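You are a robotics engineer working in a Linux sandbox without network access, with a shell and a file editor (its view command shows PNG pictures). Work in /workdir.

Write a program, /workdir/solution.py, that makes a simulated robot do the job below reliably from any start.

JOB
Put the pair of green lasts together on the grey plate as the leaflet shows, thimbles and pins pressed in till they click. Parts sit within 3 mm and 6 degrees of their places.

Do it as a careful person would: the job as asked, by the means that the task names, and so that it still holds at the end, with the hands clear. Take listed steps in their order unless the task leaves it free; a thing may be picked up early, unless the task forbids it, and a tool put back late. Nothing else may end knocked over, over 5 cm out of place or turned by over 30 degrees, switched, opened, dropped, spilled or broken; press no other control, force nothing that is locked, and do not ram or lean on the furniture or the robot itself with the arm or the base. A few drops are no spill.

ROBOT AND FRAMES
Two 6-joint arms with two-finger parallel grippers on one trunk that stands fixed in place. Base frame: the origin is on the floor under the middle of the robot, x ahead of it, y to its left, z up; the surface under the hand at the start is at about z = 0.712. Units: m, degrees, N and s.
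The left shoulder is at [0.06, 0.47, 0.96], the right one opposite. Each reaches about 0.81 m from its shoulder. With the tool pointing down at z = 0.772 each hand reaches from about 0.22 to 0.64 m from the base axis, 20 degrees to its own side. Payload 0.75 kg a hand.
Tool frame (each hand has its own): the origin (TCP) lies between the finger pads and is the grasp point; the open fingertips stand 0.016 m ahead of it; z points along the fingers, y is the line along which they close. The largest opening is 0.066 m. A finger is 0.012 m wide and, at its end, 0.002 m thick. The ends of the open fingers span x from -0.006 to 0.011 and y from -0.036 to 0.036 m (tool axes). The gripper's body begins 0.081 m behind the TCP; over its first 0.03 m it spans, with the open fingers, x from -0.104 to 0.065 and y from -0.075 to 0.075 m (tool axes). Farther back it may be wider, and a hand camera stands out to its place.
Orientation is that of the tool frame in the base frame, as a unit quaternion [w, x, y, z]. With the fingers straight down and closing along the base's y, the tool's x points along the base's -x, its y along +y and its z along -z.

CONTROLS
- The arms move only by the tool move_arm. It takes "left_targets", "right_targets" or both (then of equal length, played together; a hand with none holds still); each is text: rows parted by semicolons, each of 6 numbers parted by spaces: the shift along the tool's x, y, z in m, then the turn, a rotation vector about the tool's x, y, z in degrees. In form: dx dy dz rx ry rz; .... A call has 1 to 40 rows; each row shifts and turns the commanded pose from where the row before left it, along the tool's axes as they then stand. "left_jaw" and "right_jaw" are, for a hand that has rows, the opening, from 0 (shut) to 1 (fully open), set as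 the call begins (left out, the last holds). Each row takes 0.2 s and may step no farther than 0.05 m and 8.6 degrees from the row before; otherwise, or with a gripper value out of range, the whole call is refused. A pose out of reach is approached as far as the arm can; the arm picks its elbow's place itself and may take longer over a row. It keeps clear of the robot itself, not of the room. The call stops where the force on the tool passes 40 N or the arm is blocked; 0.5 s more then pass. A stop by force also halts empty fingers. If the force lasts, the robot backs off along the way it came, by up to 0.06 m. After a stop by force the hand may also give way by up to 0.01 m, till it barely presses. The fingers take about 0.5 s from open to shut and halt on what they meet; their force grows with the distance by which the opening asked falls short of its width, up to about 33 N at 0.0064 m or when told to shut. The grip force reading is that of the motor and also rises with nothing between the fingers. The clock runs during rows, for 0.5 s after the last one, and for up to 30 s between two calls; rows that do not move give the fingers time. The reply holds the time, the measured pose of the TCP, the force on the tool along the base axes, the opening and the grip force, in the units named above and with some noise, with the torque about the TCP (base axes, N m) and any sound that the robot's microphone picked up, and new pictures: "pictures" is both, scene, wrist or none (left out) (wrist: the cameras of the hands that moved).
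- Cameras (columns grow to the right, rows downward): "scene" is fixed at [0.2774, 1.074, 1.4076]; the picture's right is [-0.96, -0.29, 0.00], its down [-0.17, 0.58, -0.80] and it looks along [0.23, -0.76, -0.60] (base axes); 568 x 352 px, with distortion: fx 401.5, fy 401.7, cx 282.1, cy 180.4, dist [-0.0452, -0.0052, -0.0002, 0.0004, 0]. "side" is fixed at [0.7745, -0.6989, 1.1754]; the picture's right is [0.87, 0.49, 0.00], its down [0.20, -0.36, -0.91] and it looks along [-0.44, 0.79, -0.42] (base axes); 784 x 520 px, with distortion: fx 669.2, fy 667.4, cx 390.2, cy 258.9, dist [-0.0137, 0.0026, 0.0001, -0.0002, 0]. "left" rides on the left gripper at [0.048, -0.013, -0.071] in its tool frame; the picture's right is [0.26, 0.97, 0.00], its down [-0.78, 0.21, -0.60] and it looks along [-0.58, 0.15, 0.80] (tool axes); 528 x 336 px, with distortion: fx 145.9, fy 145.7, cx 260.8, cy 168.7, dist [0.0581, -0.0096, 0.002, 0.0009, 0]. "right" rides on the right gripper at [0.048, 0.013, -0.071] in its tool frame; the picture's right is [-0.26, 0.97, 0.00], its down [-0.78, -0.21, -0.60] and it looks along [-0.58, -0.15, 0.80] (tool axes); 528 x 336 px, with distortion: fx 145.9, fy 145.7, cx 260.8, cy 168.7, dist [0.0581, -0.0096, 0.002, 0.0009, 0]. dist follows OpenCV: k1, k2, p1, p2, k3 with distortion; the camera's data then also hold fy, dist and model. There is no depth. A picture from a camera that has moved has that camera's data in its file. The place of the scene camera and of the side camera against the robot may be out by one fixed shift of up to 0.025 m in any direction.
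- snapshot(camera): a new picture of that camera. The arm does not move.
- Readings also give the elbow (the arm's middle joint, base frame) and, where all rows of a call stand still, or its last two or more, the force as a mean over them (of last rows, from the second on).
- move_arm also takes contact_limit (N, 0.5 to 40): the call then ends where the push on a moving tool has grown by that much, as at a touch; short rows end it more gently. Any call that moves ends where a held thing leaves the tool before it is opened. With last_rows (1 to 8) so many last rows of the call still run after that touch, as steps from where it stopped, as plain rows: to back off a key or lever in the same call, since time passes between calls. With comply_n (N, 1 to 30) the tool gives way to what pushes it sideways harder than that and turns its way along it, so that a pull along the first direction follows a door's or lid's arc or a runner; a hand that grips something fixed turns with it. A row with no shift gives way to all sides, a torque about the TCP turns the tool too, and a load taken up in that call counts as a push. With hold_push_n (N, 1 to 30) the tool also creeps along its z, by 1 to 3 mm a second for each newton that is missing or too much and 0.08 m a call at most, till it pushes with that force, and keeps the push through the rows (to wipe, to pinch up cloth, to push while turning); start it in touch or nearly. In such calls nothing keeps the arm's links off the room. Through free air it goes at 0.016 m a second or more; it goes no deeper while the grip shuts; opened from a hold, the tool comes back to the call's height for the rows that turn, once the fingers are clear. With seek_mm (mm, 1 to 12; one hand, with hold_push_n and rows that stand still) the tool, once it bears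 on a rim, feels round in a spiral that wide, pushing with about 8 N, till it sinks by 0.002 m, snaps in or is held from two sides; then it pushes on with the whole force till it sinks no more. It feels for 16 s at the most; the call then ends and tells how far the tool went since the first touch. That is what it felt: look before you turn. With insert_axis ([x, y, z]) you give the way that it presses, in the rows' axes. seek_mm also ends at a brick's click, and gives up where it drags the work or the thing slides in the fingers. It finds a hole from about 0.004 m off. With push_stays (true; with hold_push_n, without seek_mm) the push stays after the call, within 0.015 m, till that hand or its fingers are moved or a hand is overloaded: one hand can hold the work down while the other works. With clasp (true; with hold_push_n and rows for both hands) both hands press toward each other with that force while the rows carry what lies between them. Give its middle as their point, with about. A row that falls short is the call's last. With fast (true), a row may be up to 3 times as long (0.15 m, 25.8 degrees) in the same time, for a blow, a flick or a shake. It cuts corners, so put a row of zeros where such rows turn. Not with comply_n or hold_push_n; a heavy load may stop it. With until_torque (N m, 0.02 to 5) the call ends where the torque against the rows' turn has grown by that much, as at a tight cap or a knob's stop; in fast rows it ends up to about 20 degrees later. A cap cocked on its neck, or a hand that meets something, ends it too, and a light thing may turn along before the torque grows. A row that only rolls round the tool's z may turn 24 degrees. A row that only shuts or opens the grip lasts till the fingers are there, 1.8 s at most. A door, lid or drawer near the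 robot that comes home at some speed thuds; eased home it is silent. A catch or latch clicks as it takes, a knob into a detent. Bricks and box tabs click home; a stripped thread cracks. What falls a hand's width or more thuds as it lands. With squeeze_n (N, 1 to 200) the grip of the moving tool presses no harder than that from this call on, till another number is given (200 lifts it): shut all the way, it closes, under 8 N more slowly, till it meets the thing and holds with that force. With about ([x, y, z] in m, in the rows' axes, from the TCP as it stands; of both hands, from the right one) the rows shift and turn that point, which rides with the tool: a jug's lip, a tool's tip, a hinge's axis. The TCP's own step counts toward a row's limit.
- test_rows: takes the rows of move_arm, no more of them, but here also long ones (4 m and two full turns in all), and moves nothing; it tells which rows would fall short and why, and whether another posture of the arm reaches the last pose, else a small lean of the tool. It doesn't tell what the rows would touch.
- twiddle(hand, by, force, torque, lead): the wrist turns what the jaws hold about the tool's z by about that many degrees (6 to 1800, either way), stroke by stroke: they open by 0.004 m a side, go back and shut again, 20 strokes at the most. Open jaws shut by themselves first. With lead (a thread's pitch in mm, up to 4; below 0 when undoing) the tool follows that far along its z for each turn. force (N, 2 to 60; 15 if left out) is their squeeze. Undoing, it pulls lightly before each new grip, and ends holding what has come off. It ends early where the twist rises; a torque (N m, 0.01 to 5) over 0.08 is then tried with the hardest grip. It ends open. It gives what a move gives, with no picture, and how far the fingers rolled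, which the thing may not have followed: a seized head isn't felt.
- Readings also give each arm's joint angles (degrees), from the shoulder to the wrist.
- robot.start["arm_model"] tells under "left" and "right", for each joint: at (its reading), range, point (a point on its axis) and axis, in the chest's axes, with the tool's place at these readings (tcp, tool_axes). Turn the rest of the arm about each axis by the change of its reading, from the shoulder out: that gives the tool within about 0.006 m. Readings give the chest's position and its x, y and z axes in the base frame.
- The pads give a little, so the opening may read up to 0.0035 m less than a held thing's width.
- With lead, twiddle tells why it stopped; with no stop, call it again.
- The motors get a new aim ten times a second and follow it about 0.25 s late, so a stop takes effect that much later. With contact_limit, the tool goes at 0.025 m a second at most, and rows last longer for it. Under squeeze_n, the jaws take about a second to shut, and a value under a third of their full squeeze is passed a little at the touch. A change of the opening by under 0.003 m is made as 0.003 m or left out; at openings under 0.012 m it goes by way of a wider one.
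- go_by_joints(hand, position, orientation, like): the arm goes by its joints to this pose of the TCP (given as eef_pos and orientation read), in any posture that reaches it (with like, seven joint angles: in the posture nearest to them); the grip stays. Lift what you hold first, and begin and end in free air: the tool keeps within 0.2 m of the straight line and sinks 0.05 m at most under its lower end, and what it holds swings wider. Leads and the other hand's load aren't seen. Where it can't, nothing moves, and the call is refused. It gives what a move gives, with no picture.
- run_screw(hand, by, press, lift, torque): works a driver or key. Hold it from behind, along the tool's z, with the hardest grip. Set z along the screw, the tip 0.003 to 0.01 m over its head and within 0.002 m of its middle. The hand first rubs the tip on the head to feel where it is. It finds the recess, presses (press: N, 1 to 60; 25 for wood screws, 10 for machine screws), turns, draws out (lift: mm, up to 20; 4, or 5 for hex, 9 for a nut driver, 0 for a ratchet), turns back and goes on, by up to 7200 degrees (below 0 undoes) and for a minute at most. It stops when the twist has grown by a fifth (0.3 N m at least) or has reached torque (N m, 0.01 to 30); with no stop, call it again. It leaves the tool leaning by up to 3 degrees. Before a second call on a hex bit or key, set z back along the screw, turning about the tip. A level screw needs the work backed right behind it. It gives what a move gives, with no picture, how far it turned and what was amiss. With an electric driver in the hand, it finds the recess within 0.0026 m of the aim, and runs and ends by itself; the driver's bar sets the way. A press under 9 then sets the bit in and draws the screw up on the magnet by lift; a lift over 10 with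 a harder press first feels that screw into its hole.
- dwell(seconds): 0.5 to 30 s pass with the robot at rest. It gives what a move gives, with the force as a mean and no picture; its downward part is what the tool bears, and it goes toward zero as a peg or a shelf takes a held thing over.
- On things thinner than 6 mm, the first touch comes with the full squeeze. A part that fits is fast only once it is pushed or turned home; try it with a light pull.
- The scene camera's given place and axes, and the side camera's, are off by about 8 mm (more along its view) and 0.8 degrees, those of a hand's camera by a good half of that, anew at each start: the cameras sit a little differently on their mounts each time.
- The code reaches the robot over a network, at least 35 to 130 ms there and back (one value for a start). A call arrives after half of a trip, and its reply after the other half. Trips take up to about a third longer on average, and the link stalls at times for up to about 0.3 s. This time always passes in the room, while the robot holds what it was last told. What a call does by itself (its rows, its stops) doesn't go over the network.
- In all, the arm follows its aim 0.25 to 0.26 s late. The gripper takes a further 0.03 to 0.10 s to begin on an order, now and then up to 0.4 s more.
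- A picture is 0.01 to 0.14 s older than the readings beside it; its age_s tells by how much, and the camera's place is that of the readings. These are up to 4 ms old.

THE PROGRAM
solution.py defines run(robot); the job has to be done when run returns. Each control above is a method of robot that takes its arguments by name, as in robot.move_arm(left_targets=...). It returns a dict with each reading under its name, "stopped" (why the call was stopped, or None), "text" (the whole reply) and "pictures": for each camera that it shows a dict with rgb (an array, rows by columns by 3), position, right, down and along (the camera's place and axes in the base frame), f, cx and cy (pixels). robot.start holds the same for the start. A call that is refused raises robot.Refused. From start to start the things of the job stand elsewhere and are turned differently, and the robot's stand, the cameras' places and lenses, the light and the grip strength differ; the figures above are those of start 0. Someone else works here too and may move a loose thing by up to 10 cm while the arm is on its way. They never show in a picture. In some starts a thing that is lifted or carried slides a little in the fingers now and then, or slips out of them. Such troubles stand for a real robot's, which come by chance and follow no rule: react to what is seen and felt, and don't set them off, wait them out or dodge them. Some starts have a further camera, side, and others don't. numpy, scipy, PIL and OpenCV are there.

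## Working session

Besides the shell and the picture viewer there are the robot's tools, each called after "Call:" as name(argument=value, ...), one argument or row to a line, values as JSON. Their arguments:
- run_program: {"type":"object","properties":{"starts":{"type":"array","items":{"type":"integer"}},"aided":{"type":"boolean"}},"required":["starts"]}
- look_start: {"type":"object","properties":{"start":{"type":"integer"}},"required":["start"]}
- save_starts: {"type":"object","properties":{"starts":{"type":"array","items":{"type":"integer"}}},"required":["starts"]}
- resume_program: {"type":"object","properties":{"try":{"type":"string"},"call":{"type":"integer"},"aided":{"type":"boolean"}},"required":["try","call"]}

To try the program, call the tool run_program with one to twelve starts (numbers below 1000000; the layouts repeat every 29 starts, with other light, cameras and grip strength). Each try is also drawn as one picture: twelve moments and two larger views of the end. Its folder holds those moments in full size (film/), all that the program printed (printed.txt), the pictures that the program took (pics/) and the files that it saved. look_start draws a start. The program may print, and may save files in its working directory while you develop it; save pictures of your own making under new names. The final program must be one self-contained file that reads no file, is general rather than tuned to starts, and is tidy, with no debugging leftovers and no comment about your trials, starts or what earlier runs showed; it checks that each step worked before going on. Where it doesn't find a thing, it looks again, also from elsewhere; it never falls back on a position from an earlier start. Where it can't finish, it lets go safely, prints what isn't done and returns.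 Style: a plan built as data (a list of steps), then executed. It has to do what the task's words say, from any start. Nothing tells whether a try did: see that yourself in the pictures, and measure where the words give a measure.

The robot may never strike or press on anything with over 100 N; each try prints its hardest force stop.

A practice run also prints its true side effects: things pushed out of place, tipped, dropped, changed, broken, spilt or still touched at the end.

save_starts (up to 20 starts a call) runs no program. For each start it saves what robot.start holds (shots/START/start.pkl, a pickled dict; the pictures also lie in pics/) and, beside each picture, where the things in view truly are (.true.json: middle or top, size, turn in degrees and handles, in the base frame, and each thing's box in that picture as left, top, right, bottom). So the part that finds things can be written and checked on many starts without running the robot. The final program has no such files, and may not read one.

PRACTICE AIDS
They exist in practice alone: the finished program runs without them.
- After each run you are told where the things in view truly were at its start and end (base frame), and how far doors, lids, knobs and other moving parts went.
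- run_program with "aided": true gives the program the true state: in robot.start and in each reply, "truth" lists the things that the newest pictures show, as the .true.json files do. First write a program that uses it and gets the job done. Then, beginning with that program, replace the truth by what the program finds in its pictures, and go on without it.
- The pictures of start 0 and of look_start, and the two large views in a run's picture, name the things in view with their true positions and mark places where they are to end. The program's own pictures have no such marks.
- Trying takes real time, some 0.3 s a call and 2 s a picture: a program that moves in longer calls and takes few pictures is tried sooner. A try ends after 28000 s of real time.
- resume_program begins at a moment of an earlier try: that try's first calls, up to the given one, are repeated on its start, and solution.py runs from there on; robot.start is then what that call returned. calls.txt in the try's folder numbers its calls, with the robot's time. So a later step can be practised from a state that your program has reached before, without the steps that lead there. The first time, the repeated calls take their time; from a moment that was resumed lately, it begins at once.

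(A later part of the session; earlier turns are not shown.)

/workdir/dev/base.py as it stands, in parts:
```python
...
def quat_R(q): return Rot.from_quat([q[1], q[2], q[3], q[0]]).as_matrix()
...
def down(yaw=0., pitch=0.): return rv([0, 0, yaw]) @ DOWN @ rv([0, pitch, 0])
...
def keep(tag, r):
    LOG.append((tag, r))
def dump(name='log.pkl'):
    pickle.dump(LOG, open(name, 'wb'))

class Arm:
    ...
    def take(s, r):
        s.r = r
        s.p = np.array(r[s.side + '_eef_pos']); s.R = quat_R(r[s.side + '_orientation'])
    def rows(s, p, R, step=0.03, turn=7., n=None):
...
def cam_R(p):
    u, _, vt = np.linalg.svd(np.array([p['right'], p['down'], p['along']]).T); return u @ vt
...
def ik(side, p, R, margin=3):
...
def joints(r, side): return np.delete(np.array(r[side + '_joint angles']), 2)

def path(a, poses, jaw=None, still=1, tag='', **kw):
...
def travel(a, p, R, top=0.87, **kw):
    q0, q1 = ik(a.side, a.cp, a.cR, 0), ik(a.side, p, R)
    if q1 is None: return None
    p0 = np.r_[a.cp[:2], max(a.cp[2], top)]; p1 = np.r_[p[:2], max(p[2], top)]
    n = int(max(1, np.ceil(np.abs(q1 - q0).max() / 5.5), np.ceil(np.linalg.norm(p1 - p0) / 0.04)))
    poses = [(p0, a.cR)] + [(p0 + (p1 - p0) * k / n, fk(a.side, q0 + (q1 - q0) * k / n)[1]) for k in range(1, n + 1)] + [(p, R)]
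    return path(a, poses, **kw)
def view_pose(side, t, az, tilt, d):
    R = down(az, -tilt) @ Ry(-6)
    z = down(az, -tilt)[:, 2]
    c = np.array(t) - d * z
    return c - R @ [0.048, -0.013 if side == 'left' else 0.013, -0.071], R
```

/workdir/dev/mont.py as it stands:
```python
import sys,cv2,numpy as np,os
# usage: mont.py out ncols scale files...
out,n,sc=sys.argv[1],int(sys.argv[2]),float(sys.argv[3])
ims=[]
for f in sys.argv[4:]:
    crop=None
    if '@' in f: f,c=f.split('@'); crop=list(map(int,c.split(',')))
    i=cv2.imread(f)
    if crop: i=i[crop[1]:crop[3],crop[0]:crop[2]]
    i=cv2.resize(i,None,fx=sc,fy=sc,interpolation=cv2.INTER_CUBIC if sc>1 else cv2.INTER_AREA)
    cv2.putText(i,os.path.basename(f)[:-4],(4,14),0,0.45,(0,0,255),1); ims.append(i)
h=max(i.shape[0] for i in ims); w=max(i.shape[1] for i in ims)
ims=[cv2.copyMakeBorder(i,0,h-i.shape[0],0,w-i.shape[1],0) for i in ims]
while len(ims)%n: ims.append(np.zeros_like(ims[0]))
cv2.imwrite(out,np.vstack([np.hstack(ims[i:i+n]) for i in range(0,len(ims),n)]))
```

```bash
cd /workdir; cut -c1-250 runs/005_start0/printed.txt | grep -E "skip|True|leaf"; ls runs/005_start0/pics/*.png | wc -l;  python3 -c "
import cv2,glob
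fs=sorted(f for f in glob.glob('runs/005_start0/pics/*.png') if '000_' not in f)
print([f[-13:-4] for f in fs])
import numpy as np
ims=[cv2.resize(cv2.imread(f)[::-1,::-1][150:,80:450],None,fx=2,fy=2,interpolation=cv2.INTER_CUBIC) for f in fs[:8]]
cv2.imwrite('tmp/a.png',np.vstack([np.hstack(ims[i:i+2]) for i in range(0,8,2)]))
"
```

```text
True
True
leaf left cmd [0.7549 0.6348 0.9795] err mm [-1.0694 -3.0447 -3.6661] rot [-1.1  0.5 -0.3] F [-7.4, -3.4, 1.1] op 0.0659 [-17.7  43.4  60.5  50.9  21.4 -56.3] None
leaf left cmd [0.7549 0.7348 0.9795] err mm [  0.5306   0.1553 -10.5661] rot [-1.1  0.6  0.1] F [-10.9, -5.9, 0.2] op 0.0659 [-27.3  56.   37.8  46.5  34.9 -52.8] None
True
True
leaf left cmd [0.7169 0.6364 0.9091] err mm [ -3.0088   1.9091 -28.7629] rot [-1.8  2.  -0.2] F [7.1, 2.8, -4.3] op 0.0659 [ -19.7   44.5   77.4   96.6   18.4 -105.1] None
leaf left cmd [0.7169 0.7364 0.9091] err mm [-0.4088 -4.5909 -5.8629] rot [-1.3  0.5 -0. ] F [-7.0, -4.4, 2.2] op 0.0659 [-28.9  50.1  62.3  75.1  27.2 -86.2] None
True
leaf left cmd [0.6877 0.708  0.8441] err mm [-1.5507 -2.4337 -5.1826] rot [-1.3  0.2 -0.1] F [2.4, 1.4, 1.0] op 0.0659 [-26.8  49.2  69.9  59.   25.1 -73.2] None
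skip plate -45 55
skip plate -135 40
skip plate -180 25
skip plate 90 35
skip plate 45 50
skip plate -90 5
skip plate -160 5
skip plate 0 5
skip plate 135 40
skip plate 180 25
skip plate -90 35
skip plate -45 50
skip plate 0 5
skip plate 90 5
skip plate 160 5
skip plate -60 5
skip rbody 45 55
skip rbody -90 35
46
['/002_left', '/004_left', '/005_left', '/007_left', '/008_left', '/011_left', '/012_left', '/016_left', '/017_left', '/019_left', '/020_left', '/022_left', '/024_left', '/025_left', '/027_left', '/030_left', '/031_left', '/033_left', '/034_left', '/038_left', '/039_left', '/041_left', '/042_left', '/046_left', '/047_left', '050_right', '052_right', '055_right', '056_right', '058_right', '061_right', '062_right', '063_right', '066_right', '067_right', '068_right', '071_right', '073_right', '074_right', '075_right', '078_right', '079_right']
```

View /workdir/tmp/a.png

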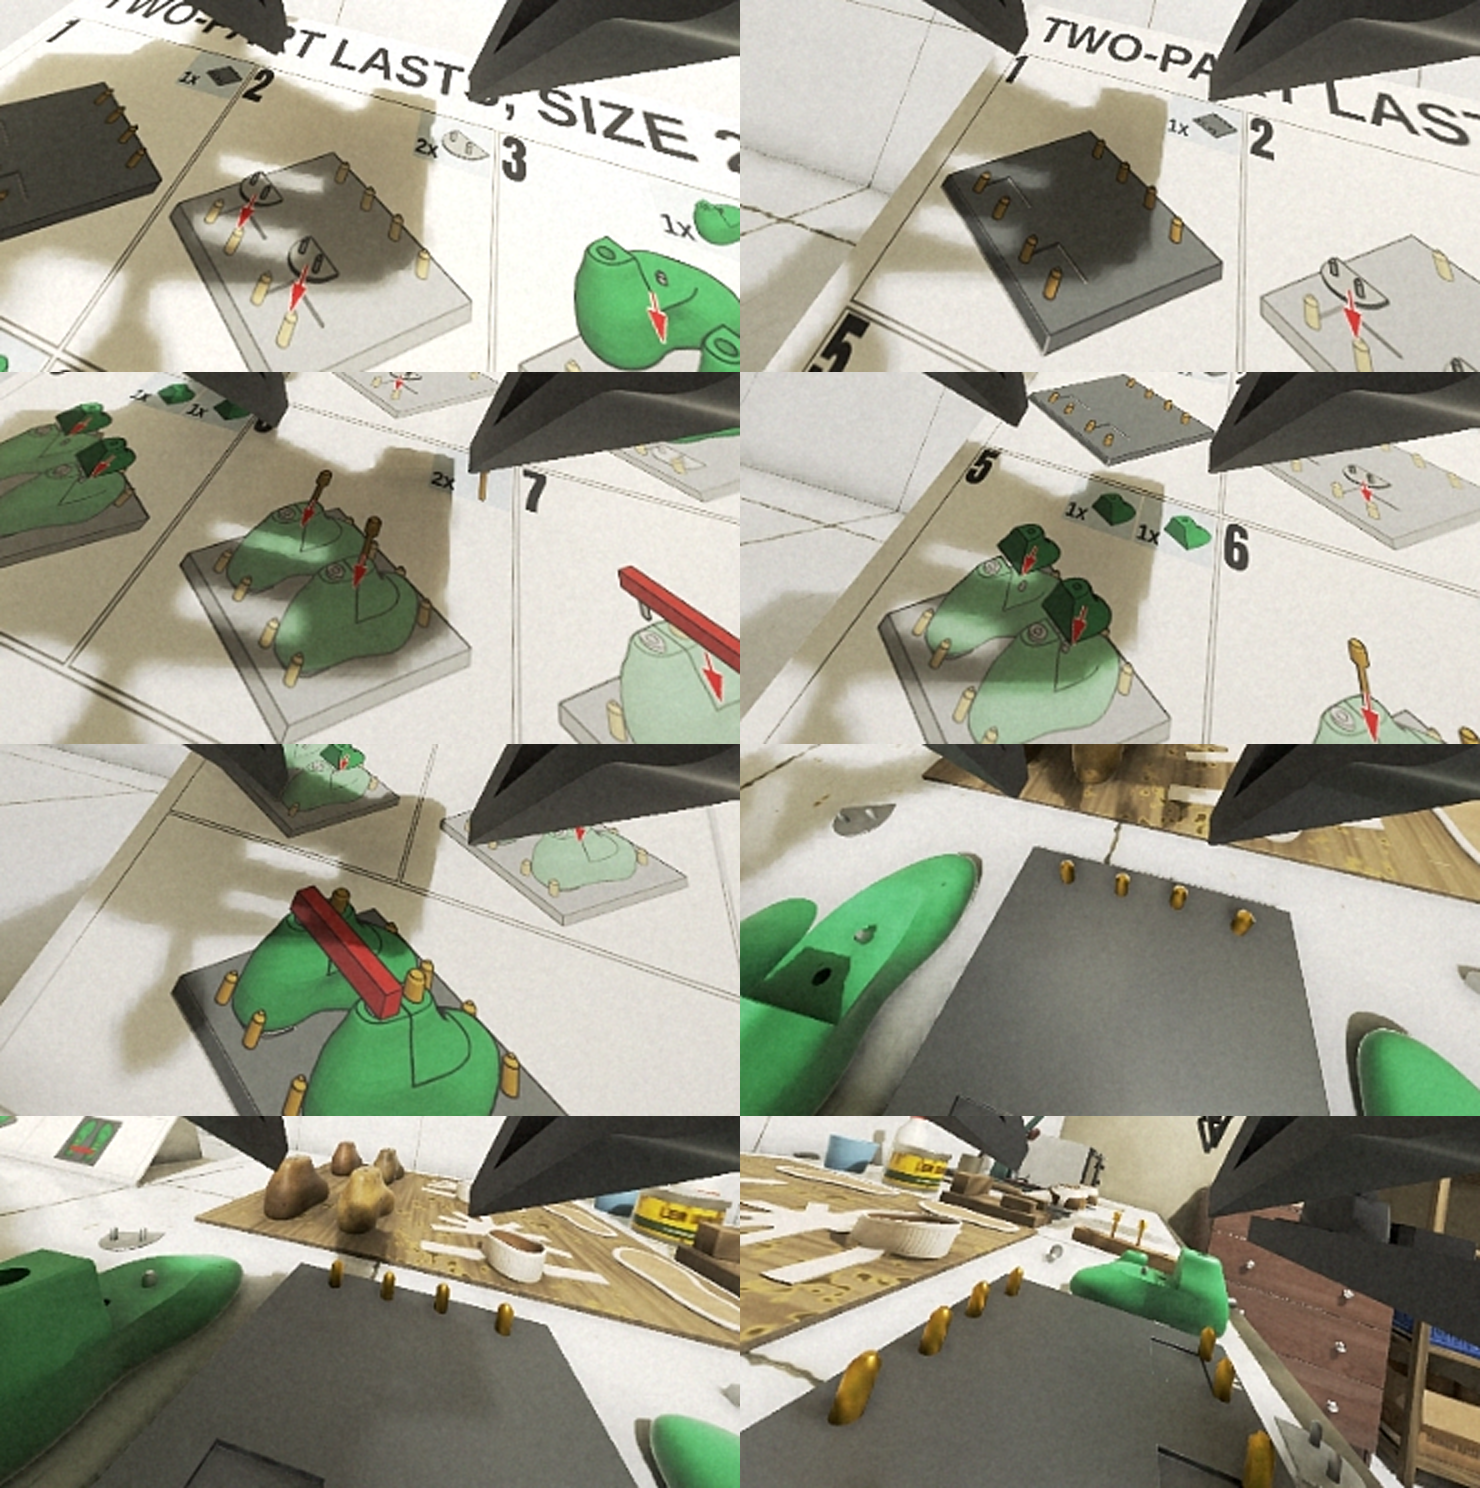

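```bash
cd /workdir; P=runs/005_start0/pics; python3 dev/mont.py tmp/a.png 3 2.4 $(for n in 020_left 022_left 024_left 025_left 027_left 030_left 031_left 033_left 034_left 038_left 039_left 041_left 042_left 046_left 047_left; do echo $P/$n.png@160,0,380,140; done);  python3 dev/mont.py tmp/b.png 3 2.4 $(for n in 058 061 062 063 066 067 068 071 073 074 075 078 079; do echo $P/${n}_right.png@160,0,380,140; done)
```

```text
(no output)
```

View /workdir/tmp/a.png

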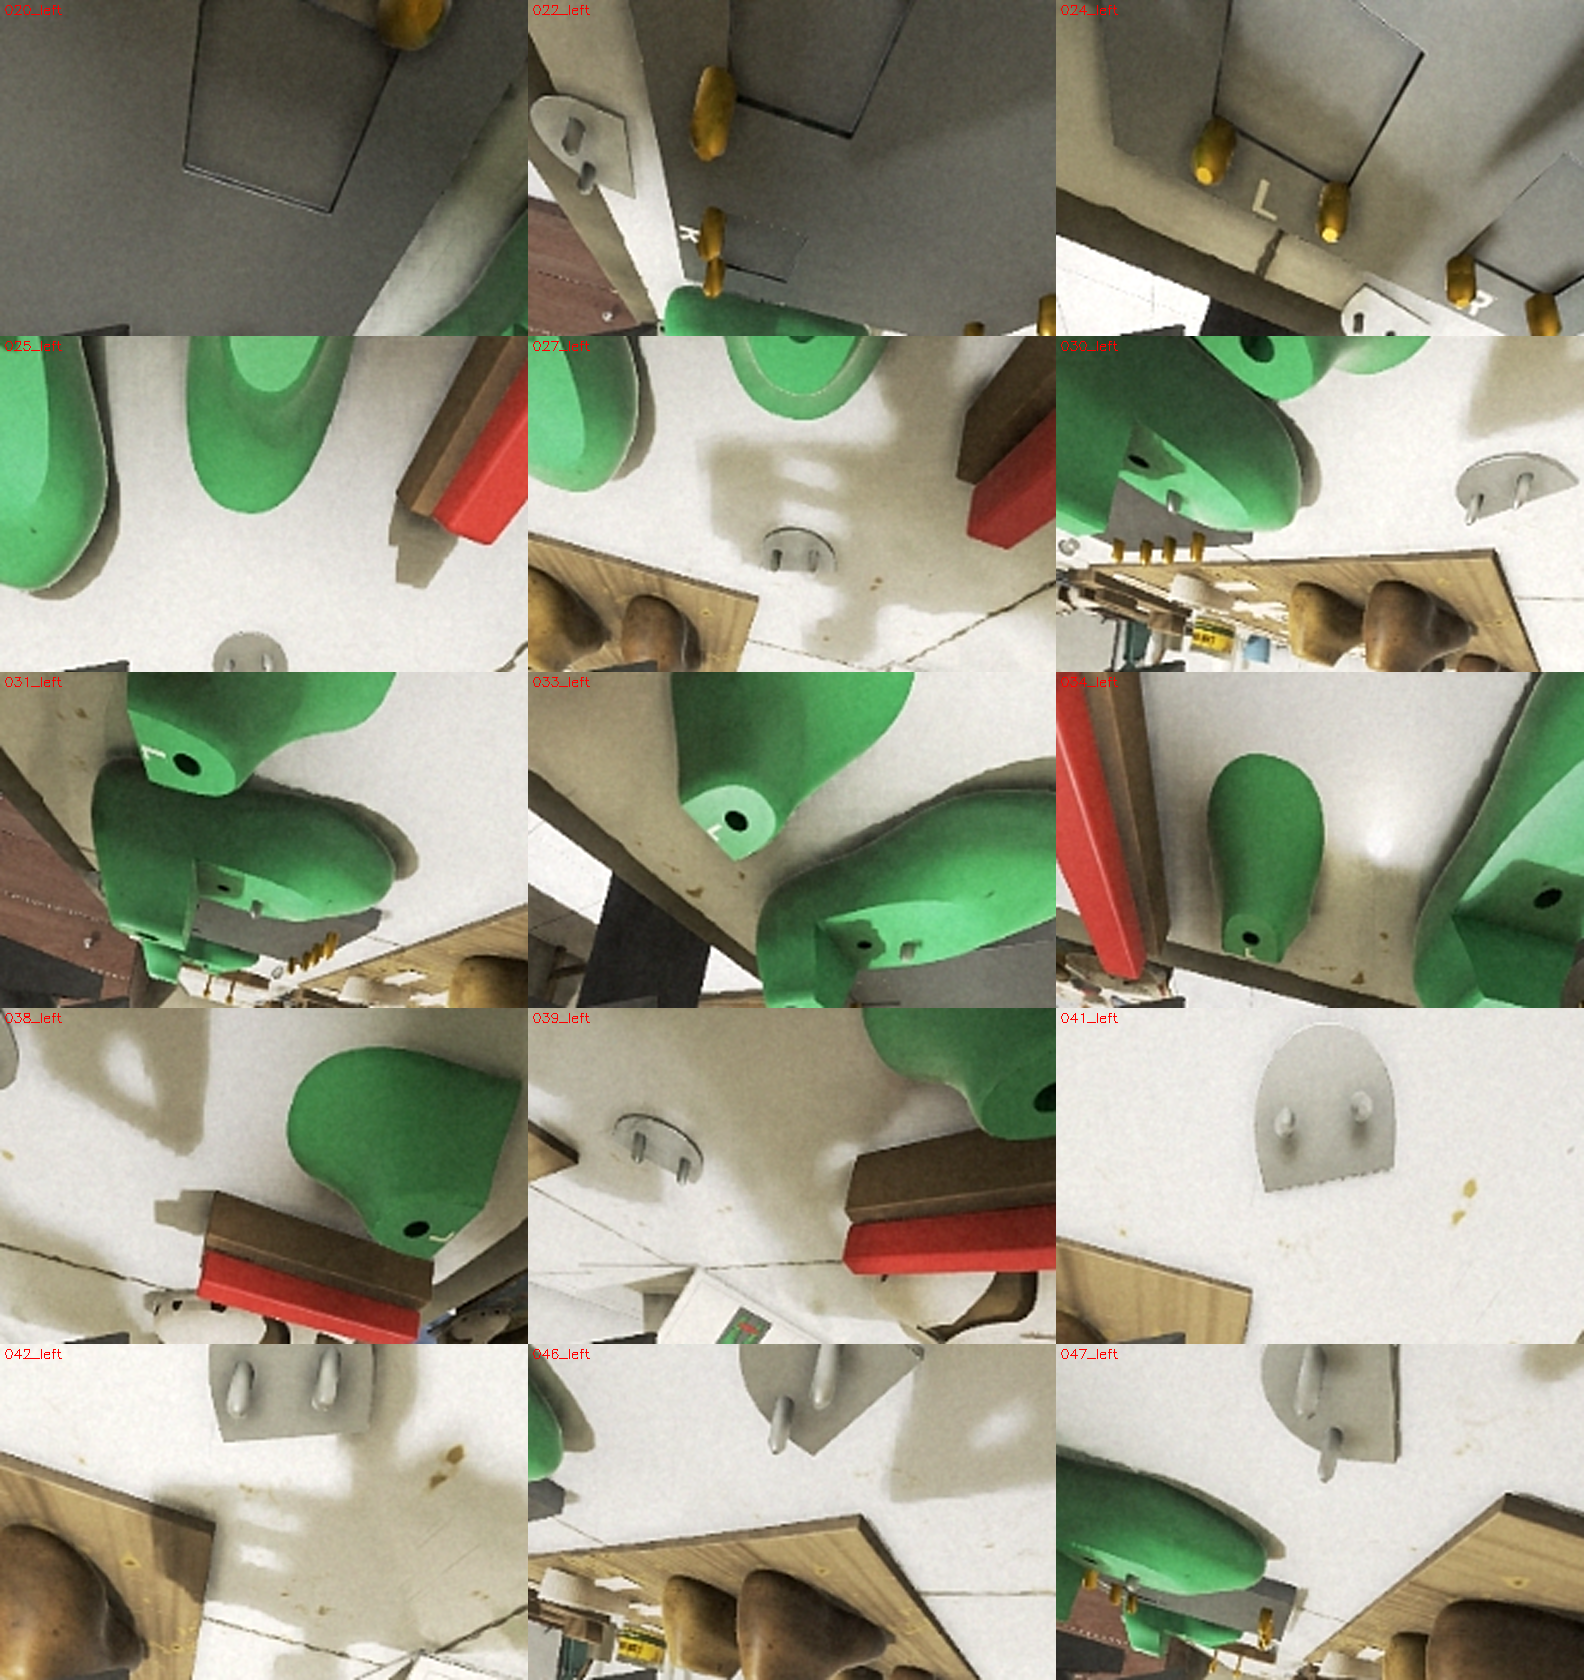

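View /workdir/tmp/b.png

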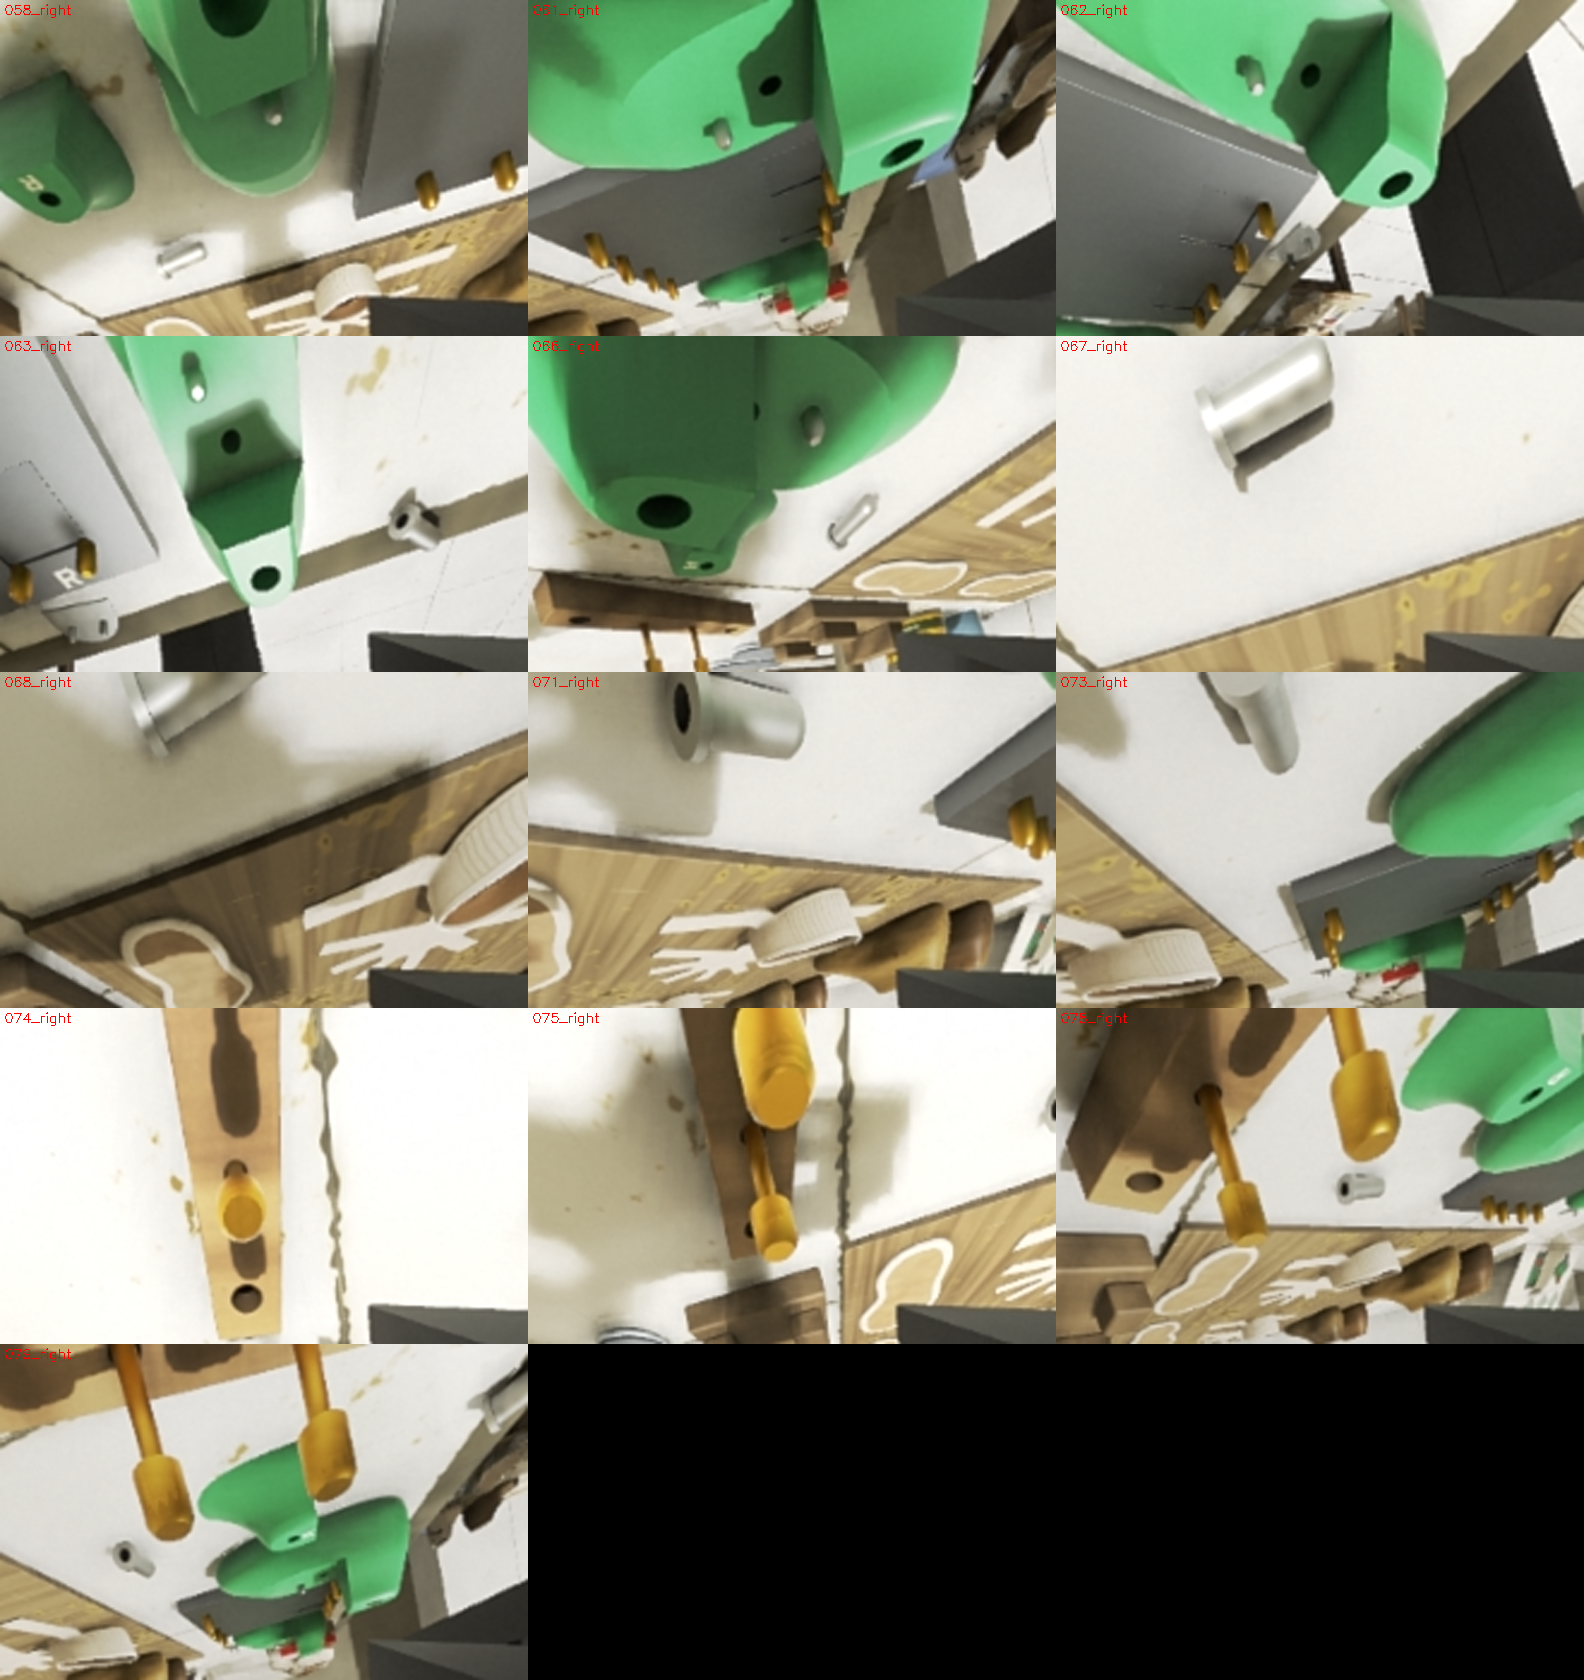

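```bash
cd /workdir; sed -i 's/R = down(az, -tilt) @ Ry(-6)/R = down(az, -tilt) @ Ry(13)/' dev/base.py; cat > dev/e3.py <<'E'
def run(robot):
    keep('start', robot.start)
    L, R = Arm(robot, 'left'), Arm(robot, 'right')
    travel(R, np.array([.35, -.4, .95]), down())
    def scan(a, t, name, views):
        for az, tilt, d in views:
            if a.side == 'right': az = -az
            for k in (1, .8, .6):
                p, Rr = view_pose(a.side, t, az, tilt * k, d)
                if p[2] < 0.80 or p[0] - 0.2 * Rr[0, 2] < 0.2 and p[2] - 0.2 * Rr[2, 2] < 1.0: continue
                if travel(a, p, Rr, tag=name, pictures='wrist', top=0.83) is not None: break
            else: print('skip', name, az, tilt)
    V = lambda d: [(0, 15, d), (0, 45, d), (-45, 60, d), (-90, 62, d), (-135, 55, d), (-180, 45, d), (-220, 30, d), (-90, 13, d), (45, 50, d), (80, 30, d)]
    scan(L, [.354, .02, .725], 'plate', V(.19) + [(-40, 20, .15), (-130, 25, .15)])
    scan(L, [.295, .06, .725], 'pocket', [(-30, 15, .12), (-90, 40, .125), (-170, 30, .125)])
    scan(L, [.365, .175, .745], 'lbody', V(.155))
    scan(L, [.384, .25, .73], 'lblock', V(.145))
    scan(L, [.452, .287, .715], 'heel', V(.14)[::2])
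    scan(L, [.278, .302, .74], 'tie', V(.145)[2:8])
    travel(L, np.array([.35, .4, .95]), down())
    scan(R, [.354, .02, .725], 'plate', V(.19) + [(-40, 20, .15), (-130, 25, .15)])
    scan(R, [.30, -.161, .745], 'rbody', V(.155))
    scan(R, [.329, -.351, .73], 'rblock', V(.145))
    scan(R, [.425, -.125, .72], 'thimble', V(.135)[::2])
    scan(R, [.354, -.275, .75], 'pins', V(.14)[::2])
    dump()
E
cat dev/base.py dev/e3.py > solution.py
```

```text
(no output)
```

Call:
run_program(
  starts=[11],
  aided=true,
)

```text
start 11: the program ran to its end; ended at 358 s after 77 calls; force stops 0; side effects: none; picture: runs/006_start11/film.png
truly, at the start (base frame, m): heel plate middle [0.452, 0.287, 0.718], turned -169.0 degrees; left last body middle [0.365, 0.175, 0.744], turned 2.0 degrees; left instep block middle [0.384, 0.25, 0.727], turned 2.0 degrees; heel plate middle [0.438, -0.22, 0.718], turned -11.0 degrees; right last body middle [0.3, -0.161, 0.743], turned 16.0 degrees; right instep block middle [0.329, -0.351, 0.727], turned 138.0 degrees; pair tie middle [0.278, 0.302, 0.734], turned -1.0 degrees; steel thimble middle [0.425, -0.125, 0.719], turned -114.0 degrees; brass pin middle [0.332, -0.275, 0.745], turned -90.0 degrees; steel thimble middle [0.244, -0.26, 0.719], turned 155.0 degrees; brass pin middle [0.376, -0.275, 0.745], turned -90.0 degrees; pin rack middle [0.354, -0.275, 0.723], turned -90.0 degrees; pairing plate middle [0.354, 0.02, 0.727], turned -90.0 degrees; right shoe last middle [0.585, 0.181, 0.749], turned 3.0 degrees; left shoe last middle [0.59, 0.089, 0.749], turned -3.0 degrees; tie rest middle [0.278, 0.302, 0.723], turned -1.0 degrees
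truly, at the end (base frame, m): heel plate middle [0.452, 0.287, 0.718], turned -169.0 degrees; left last body middle [0.365, 0.175, 0.744], turned 2.0 degrees; left instep block middle [0.384, 0.25, 0.727], turned 2.0 degrees; heel plate middle [0.438, -0.22, 0.718], turned -11.0 degrees; right last body middle [0.3, -0.161, 0.743], turned 16.0 degrees; right instep block middle [0.279, -0.419, 0.727], turned 131.0 degrees; pair tie middle [0.278, 0.302, 0.734], turned -1.0 degrees; steel thimble middle [0.425, -0.125, 0.719], turned -114.0 degrees; brass pin middle [0.332, -0.275, 0.745], turned -90.0 degrees; steel thimble middle [0.244, -0.26, 0.719], turned 155.0 degrees; brass pin middle [0.376, -0.275, 0.745], turned -90.0 degrees; pin rack middle [0.354, -0.275, 0.723], turned -90.0 degrees; heel strap middle [0.256, 0.404, 0.765], turned to 0.0 degrees (shut 0.0, open 150.0); right shoe last middle [0.307, 0.403, 0.748], turned -2.0 degrees; heel strap middle [0.256, 0.485, 0.765], turned to 0.0 degrees (shut 0.0, open 150.0); right lasted sandal middle [0.307, 0.401, 0.747], turned -2.0 degrees
truly, parts that move: heel strap turns from 0 (shut) to 150 (open) degrees: 0 at the start, 0 to 0 on the way, 0 at the end; heel strap turns from 0 (shut) to 150 (open) degrees: 0 at the start, 0 to 0 on the way, 0 at the end; heel strap turns from 0 (shut) to 150 (open) degrees: 0 at the start, 0 to 0 on the way, 0 at the end
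0.066 [ 60.4  27.5  99.1 -12.2  66.8 146.4] None
rblock right cmd [ 0.3419 -0.364   0.8008] err mm [2.4801 5.6    4.4223] rot [ 0.6 -0.5  0. ] F [0.3, 1.0, 3.1] op 0.066 [ 21.6  10.8 131.9  -0.6  34.7  22. ] None
rblock right cmd [ 0.3157 -0.364   0.8007] err mm [3.7027 4.6    5.1933] rot [ 0.5 -1.  -0.4] F [0.6, 0.7, 1.7] op 0.066 [ 31.5   2.9 150.5 -64.6  13.2  93.7] None
rblock right cmd [ 0.3288 -0.3696  0.8007] err mm [3.4141 6.6988 3.8933] rot [ 1.1 -0.6  0.2] F [0.6, 0.0, 2.6] op 0.066 [ 12.7   4.8 148.2  63.6  14.4 -93. ] None
rblock right cmd [ 0.342  -0.3658  0.8004] err mm [-0.3     4.3806  2.4874] rot [ 0.7 -0.4  0.2] F [-0.2, -0.2, 2.6] op 0.066 [   5.    12.8  135.6   43.6   37.3 -121.8] None
rblock right cmd [ 0.345  -0.3486  0.8013] err mm [-0.6693  3.6845  2.294 ] rot [ 0.5 -0.  -0.2] F [-1.3, -1.4, 2.9] op 0.066 [  12.7   18.8  122.5   22.3   51.7 -138.1] None
rblock right cmd [ 0.3423 -0.338   0.8007] err mm [1.5973 3.7    2.9933] rot [ 0.8 -0.5 -0.3] F [0.1, 0.0, 1.4] op 0.066 [  20.2   24.7  112.3    9.3   64.2 -165.2] None
rblock right cmd [ 0.3251 -0.3373  0.8017] err mm [2.1833 5.1882 2.4901] rot [ 0.9 -0.8 -0.2] F [1.1, 0.7, 2.3] op 0.066 [ 29.1  19.7 119.3  -3.2  56.7 171.4] None
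rblock right cmd [ 0.342  -0.3356  0.8003] err mm [2.5    5.1179 3.3163] rot [ 0.6 -0.6 -0.3] F [1.6, 0.6, 3.3] op 0.066 [ 26.   13.4 128.1   0.3  37.7 -64. ] None
rblock right cmd [ 0.3157 -0.3561  0.8017] err mm [2.8212 4.0636 3.4901] rot [ 0.7 -0.6 -0.5] F [0.1, 1.0, 2.7] op 0.066 [ 36.2   8.6 138.4 -31.1  33.6 107.9] None
rblock right cmd [ 0.3152 -0.3475  0.8017] err mm [-0.0836  3.7072  1.2901] rot [ 0.4 -0.1 -0.1] F [-1.8, -2.3, 1.7] op 0.066 [ 36.7  13.7 130.3 -21.1  45.5 133. ] None
skip thimble 0 15
skip thimble 45 60
skip thimble 135 55
skip thimble 220 30
skip thimble -45 50
pins right cmd [ 0.3682 -0.288   0.8159] err mm [-0.514  3.2    3.152] rot [0.3 0.1 0. ] F [-1.4, -0.8, 1.6] op 0.066 [ 31.5  16.3 118.9  -1.1  43.1  32.3] None
pins right cmd [ 0.3462 -0.3012  0.8131] err mm [4.4761 4.5609 4.4498] rot [ 0.5 -0.9 -0.1] F [1.5, 1.2, 2.2] op 0.066 [  23.8    7.4  147.3  126.    14.9 -144.5] None
pins right cmd [ 0.3855 -0.2881  0.8097] err mm [-2.3677  2.6829  1.9443] rot [ 0.6  0.1 -0.5] F [-4.8, -1.3, 1.6] op 0.066 [  11.9   34.2  101.8   36.5   73.7 -142.8] None
skip pins 220 30
pins right cmd [ 0.3263 -0.2657  0.8122] err mm [2.8065 3.5783 4.2257] rot [ 0.7 -0.6 -0.4] F [0.3, 0.1, 3.1] op 0.066 [ 57.9  21.5 121.9 -45.5  55.4 136.3] None
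```

```bash
cd /workdir; cat > dev/data.py <<'E'
import sys; sys.path.insert(0,'/workdir/dev')
from base import *
def views(run):
    L=pickle.load(open(f'/workdir/runs/{run}/log.pkl','rb')); out=[]
    for tag,r in L:
        for c,p in (r.get('pictures') or {}).items():
            if c in('left','right'):
                out.append(dict(tag=tag,side=c,p=p,r=r,q=joints(r,c),tp=np.array(r[c+'_eef_pos']),tR=quat_R(r[c+'_orientation']),run=run))
    return out
def sheet(ims,n,out,sc=1,labels=None):
    ims=[cv2.resize(i,None,fx=sc,fy=sc,interpolation=cv2.INTER_CUBIC if sc>1 else cv2.INTER_AREA) for i in ims]
    ims=[np.ascontiguousarray(i if i.ndim==3 else np.dstack([i]*3)) for i in ims]
    for k,i in enumerate(ims): cv2.putText(i,str(labels[k] if labels else k),(3,13),0,0.45,(255,0,0),1)
    h=max(i.shape[0] for i in ims); w=max(i.shape[1] for i in ims)
    ims=[cv2.copyMakeBorder(i,0,h-i.shape[0],0,w-i.shape[1],0) for i in ims]
    while len(ims)%n: ims.append(np.zeros_like(ims[0]))
    cv2.imwrite(out,np.vstack([np.hstack(ims[i:i+n]) for i in range(0,len(ims),n)])[...,::-1])
E
python3 -c "
import sys; sys.path.insert(0,'dev')
from data import *
V=views('006_start11'); print(len(V))
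sheet([v['p']['rgb'][:220,90:440] for v in V],9,'tmp/a.png',0.55,[f'{i} '+v['tag'] for i,v in enumerate(V)])
"
```

```text
71
```

View /workdir/tmp/a.png

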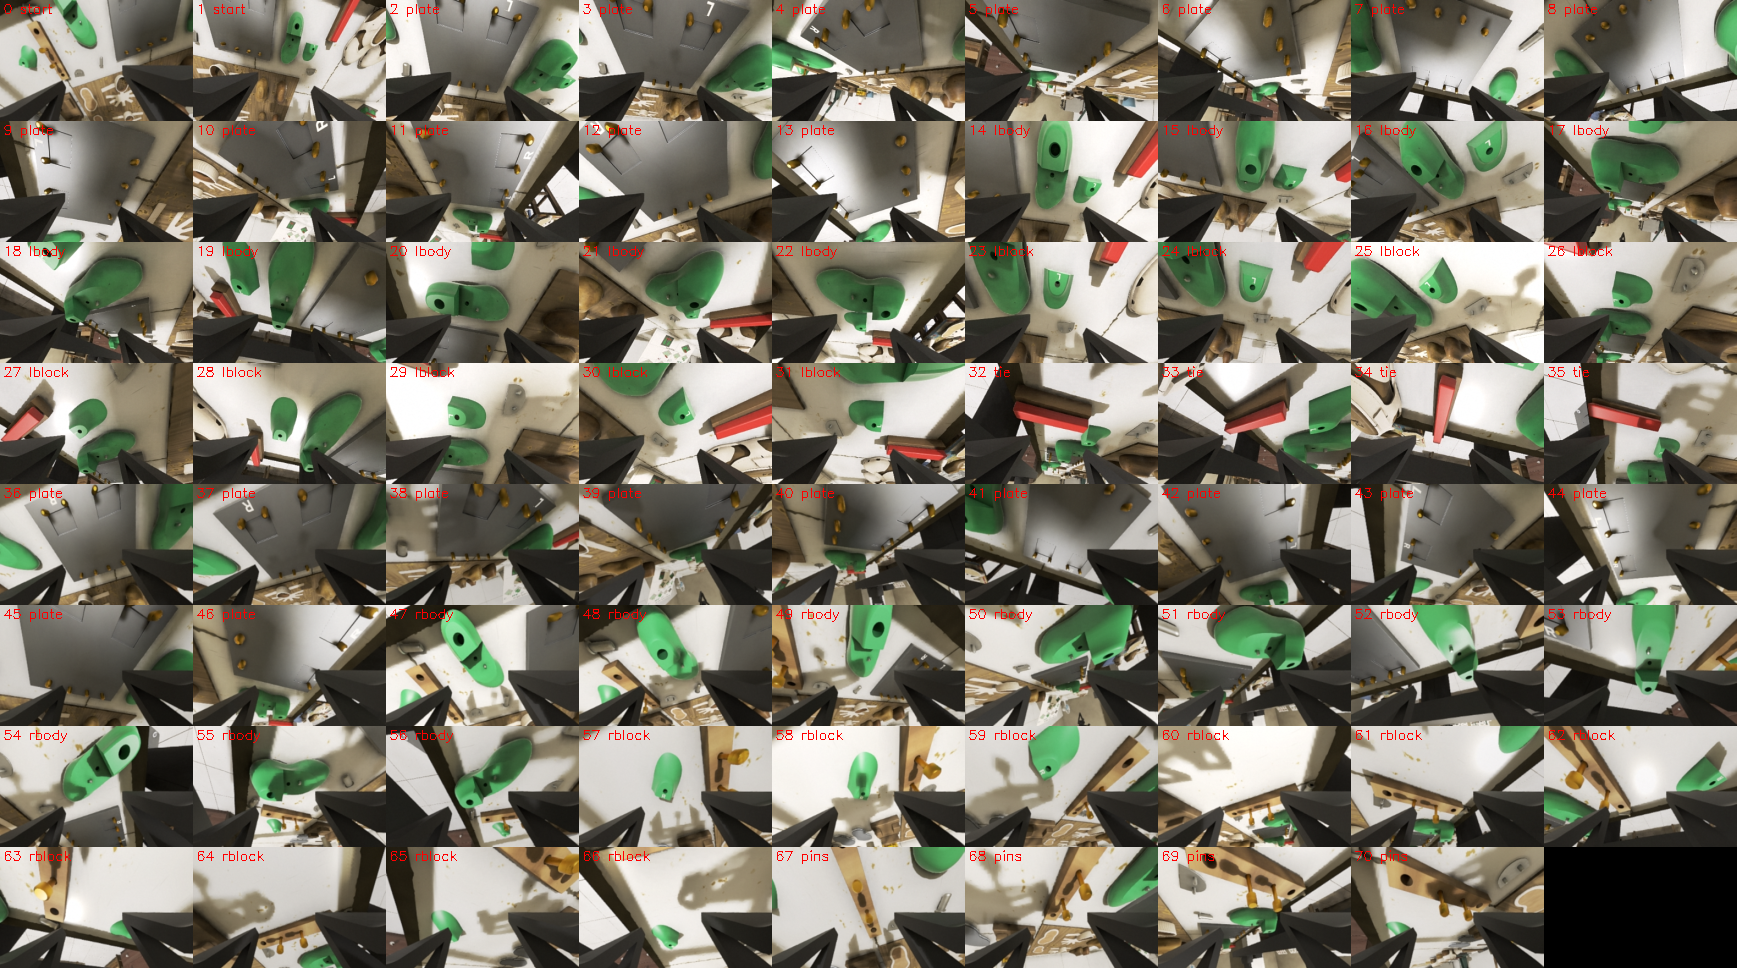

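```bash
cd /workdir; cat > tmp/t.py <<'E'
import sys; sys.path.insert(0,'dev')
from data import *
V=views('006_start11')[2:]
prev={}
np.set_printoptions(precision=2)
for v in V[:26]+V[34:54]:
    s,p,R=v['r']['cmd']; qc=ik(s,p,R,0); qm=ik(s,v['tp'],v['tR'],0)
    if qc is None or qm is None: continue
    print(s[0],np.round(qc).astype(int),'err',qm-qc,'F',v['r'][s+'_ft_force'])
E
python3 tmp/t.py
```

```text
l [57 41 69 -2 68 57] err [-0.14 -0.61  0.3  -0.08  0.52 -0.13] F [-6.3, 8.5, 0.8]
l [ 68  34  88 -27  52  84] err [-0.36  1.75 -0.47  0.01  0.2  -0.28] F [3.7, -9.0, -3.1]
l [  63   24  128 -143   22  158] err [-0.05 -0.83 -0.48  0.43 -0.37 -0.95] F [0.7, -0.7, 2.5]
l [  35   32  114   90   38 -132] err [ 0.24 -1.05 -0.08  0.39  0.01 -0.52] F [1.5, -1.0, 2.4]
l [  35   54   62   42   78 -114] err [-0.21 -0.83  0.73  0.21  0.07  0.05] F [-8.9, 6.9, 1.4]
l [  52   61   34   11   94 -128] err [-0.13 -0.27 -0.14 -0.09  0.18  0.28] F [-10.4, 13.6, -0.3]
l [  57   63   29    3   99 -163] err [-0.15  0.06 -0.77 -0.17  0.54  0.06] F [-7.8, 14.0, -1.0]
l [ 56  47  59   0  74 -34] err [ 0.08  2.17 -0.47 -0.13  0.07 -0.04] F [7.2, -11.8, -2.5]
l [ 75  65  36 -32  99 120] err [-0.08  0.21 -0.63 -0.41  0.44 -0.38] F [-4.5, 16.0, 1.8]
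l [ 63  64  28 -10 102 143] err [ 0.07  0.87 -0.43 -0.35  0.67 -0.42] F [-5.1, 10.1, -0.8]
l [56 43 74 -2 56 17] err [ 0.17 -0.1  -0.61 -0.47  0.35  0.18] F [1.1, -2.8, 2.2]
l [ 52  48  65  13  65 -83] err [ 0.19 -0.57 -0.41 -0.44  0.14  0.32] F [1.4, -2.2, 2.6]
l [ 42  25 103  -2  51  44] err [ 0.19  1.32 -0.48  0.2   0.18 -0.16] F [5.0, -4.7, -2.4]
l [ 59  17 125 -57  33 107] err [ 0.04  0.26 -0.41 -0.69  0.29  0.65] F [2.2, -2.6, 0.2]
l [ 41  14 125   5  18  -8] err [ 0.09  0.38 -0.23  0.63 -0.17 -0.6 ] F [4.0, -2.6, -0.1]
l [  16   27  125   80   47 -141] err [ 0.19 -0.62 -0.46  0.19  0.57 -0.15] F [1.5, -0.2, 1.6]
l [  22   41   88   40   75 -132] err [-0.01 -0.6   0.41  0.16  0.08 -0.  ] F [-7.3, 3.4, 2.4]
l [  35   49   65   18   93 -149] err [-0.17 -0.65  0.45  0.25 -0.2   0.02] F [-5.3, 3.3, 2.2]
l [ 44  29  96   0  55 -46] err [-0.09  1.47 -0.21 -0.02 -0.22 -0.16] F [6.0, -5.9, -2.2]
l [ 65  34  99 -38  68 131] err [ 0.01 -0.47 -0.63 -0.23  0.55  0.48] F [1.2, -1.3, 2.7]
l [ 52  32  92 -13  68 139] err [ 0.22  1.23  0.52 -0.33 -0.3  -0.08] F [0.9, -1.9, -3.4]
l [ 32  24 111  -2  44  33] err [ 0.21 -0.79 -0.47  0.16  0.17  0.32] F [1.7, -1.3, 3.5]
l [ 42  16 129 -43  23  80] err [-0.02 -0.77 -0.5   0.07  0.11  0.3 ] F [1.9, -0.5, 3.3]
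l [ 29  16 130  28  13 -43] err [ 0.21 -0.68 -0.32  1.1  -0.12 -0.62] F [0.2, -0.2, 2.6]
l [  20   22  118   39   37 -101] err [ 0.2  -0.79  0.38  0.94  0.04 -0.73] F [-2.2, -0.4, 2.4]
l [  24   30  102   22   58 -124] err [-0.1  -0.7   0.58  0.61 -0.13 -0.57] F [-5.9, 3.4, 1.4]
r [59 49 55 -2 75 59] err [-0.04 -0.25 -0.15 -0.25  0.25 -0.21] F [-4.8, -9.2, -1.3]
r [ 70  40  76 -26  58  82] err [-0.18  1.87 -0.5   0.02  0.17 -0.2 ] F [3.7, 8.3, -1.6]
r [  66   28  120 -130   20  146] err [ 0.19 -0.73 -0.32 -0.33  0.02  0.04] F [0.5, 0.7, 2.7]
r [  40   34  108   89   35 -127] err [ 0.36 -0.75 -0.52 -0.37 -0.05  0.52] F [-0.2, 0.5, 1.9]
r [  38   59   50   42   80 -108] err [ 0.04 -0.34 -0.08 -0.07 -0.08  0.41] F [-8.9, -7.5, 0.9]
r [  60   65   25    2   95 -160] err [-0.02  1.93 -4.22 -0.06  2.19  0.37] F [1.0, 3.7, 0.8]
r [ 58  57  39   0  84 -32] err [ 0.24  2.86 -1.94 -0.22  1.13 -0.06] F [6.1, 10.1, -2.5]
r [ 68  59  37 -16  90 114] err [ 0.1   0.75 -2.06 -0.39  1.02 -0.12] F [-3.6, -8.8, 0.2]
r [ 61  56  41  -3  87 142] err [ 0.25  3.03 -2.31 -0.45  1.36  0.03] F [6.4, 11.8, -1.4]
r [58 50 61 -2 63 19] err [ 0.24  0.29 -1.22 -0.41  0.84  0.42] F [1.9, 3.0, 1.0]
r [ 55  56  49  12  72 -79] err [ 0.29 -0.22 -0.81 -0.64  0.36  0.71] F [1.3, 1.8, 2.7]
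r [ 51  20 111  -2  48  52] err [ 0.37  1.17 -0.98 -0.13  0.76  0.1 ] F [2.9, 4.7, -1.0]
r [ 64  15 125 -37  36  94] err [ 0.11  0.85 -0.92 -0.16  0.85  0.41] F [0.8, 3.1, 0.3]
r [ 52  10 133 -11  15  17] err [ 0.17  0.31 -0.69 -0.22  0.34  0.22] F [2.4, 3.6, 0.4]
r [  23   21  137   93   44 -151] err [ 0.49 -0.65 -0.61  0.04 -0.09  0.42] F [1.3, 0.6, 2.5]
r [  27   33  103   44   67 -134] err [ 0.19 -0.36 -0.04  0.22  0.26  0.15] F [-4.1, -3.4, 1.9]
r [  40   41   81   20   84 -146] err [ 0.03 -0.42 -0.08  0.04  0.36  0.52] F [-4.7, -4.4, 1.2]
r [  52   32   91    4   73 -170] err [-0.06  1.62 -0.91  0.08  0.35  0.23] F [4.8, 6.2, -2.6]
r [ 52  24 105   0  52 -38] err [ 0.11  1.24 -1.   -0.31  0.59  0.3 ] F [3.1, 5.0, -1.7]
r [ 69  27 106 -28  62 130] err [-0.13 -0.21 -1.01 -0.19  0.6  -0.13] F [0.0, 0.9, 2.6]
```

```bash
cd /workdir; cat >> dev/data.py <<'E'
def ortho(p,x0,x1,y0,y1,z,res=0.0005,c=None,R=None):
    xs=np.arange(x1,x0,-res); ys=np.arange(y1,y0,-res)
    X,Y=np.meshgrid(xs,ys,indexing='ij')
    P=np.stack([X,Y,np.full_like(X,z)],-1).reshape(-1,3)
    uv=proj(p,((P-(p['position'] if c is None else c))@(cam_R(p) if R is None else R))).reshape(*X.shape,2).astype(np.float32)
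    return cv2.remap(p['rgb'],uv[...,0],uv[...,1],cv2.INTER_CUBIC)
def proj(p,P):
    z=np.maximum(P[:,2],1e-3); x=np.clip(P[:,0]/z,-2.2,2.2); y=np.clip(P[:,1]/z,-2.2,2.2); r=np.minimum(x*x+y*y,5)
    k1,k2,p1,p2,_=p['dist']; k=1+k1*r+k2*r*r
    return np.c_[p['f']*(x*k+2*p1*x*y+p2*(r+2*x*x))+p['cx'],p['fy']*(y*k+p1*(r+2*y*y)+2*p2*x*y)+p['cy']]
E
python3 -c "
import sys; sys.path.insert(0,'dev')
from data import *
V=views('006_start11')
ids=[2,9,7,36,43,42]
sheet([ortho(V[i]['p'],.354-.125,.354+.125,.02-.125,.02+.125,.724) for i in ids],3,'tmp/a.png',1,ids)
"
```

```text
(no output)
```

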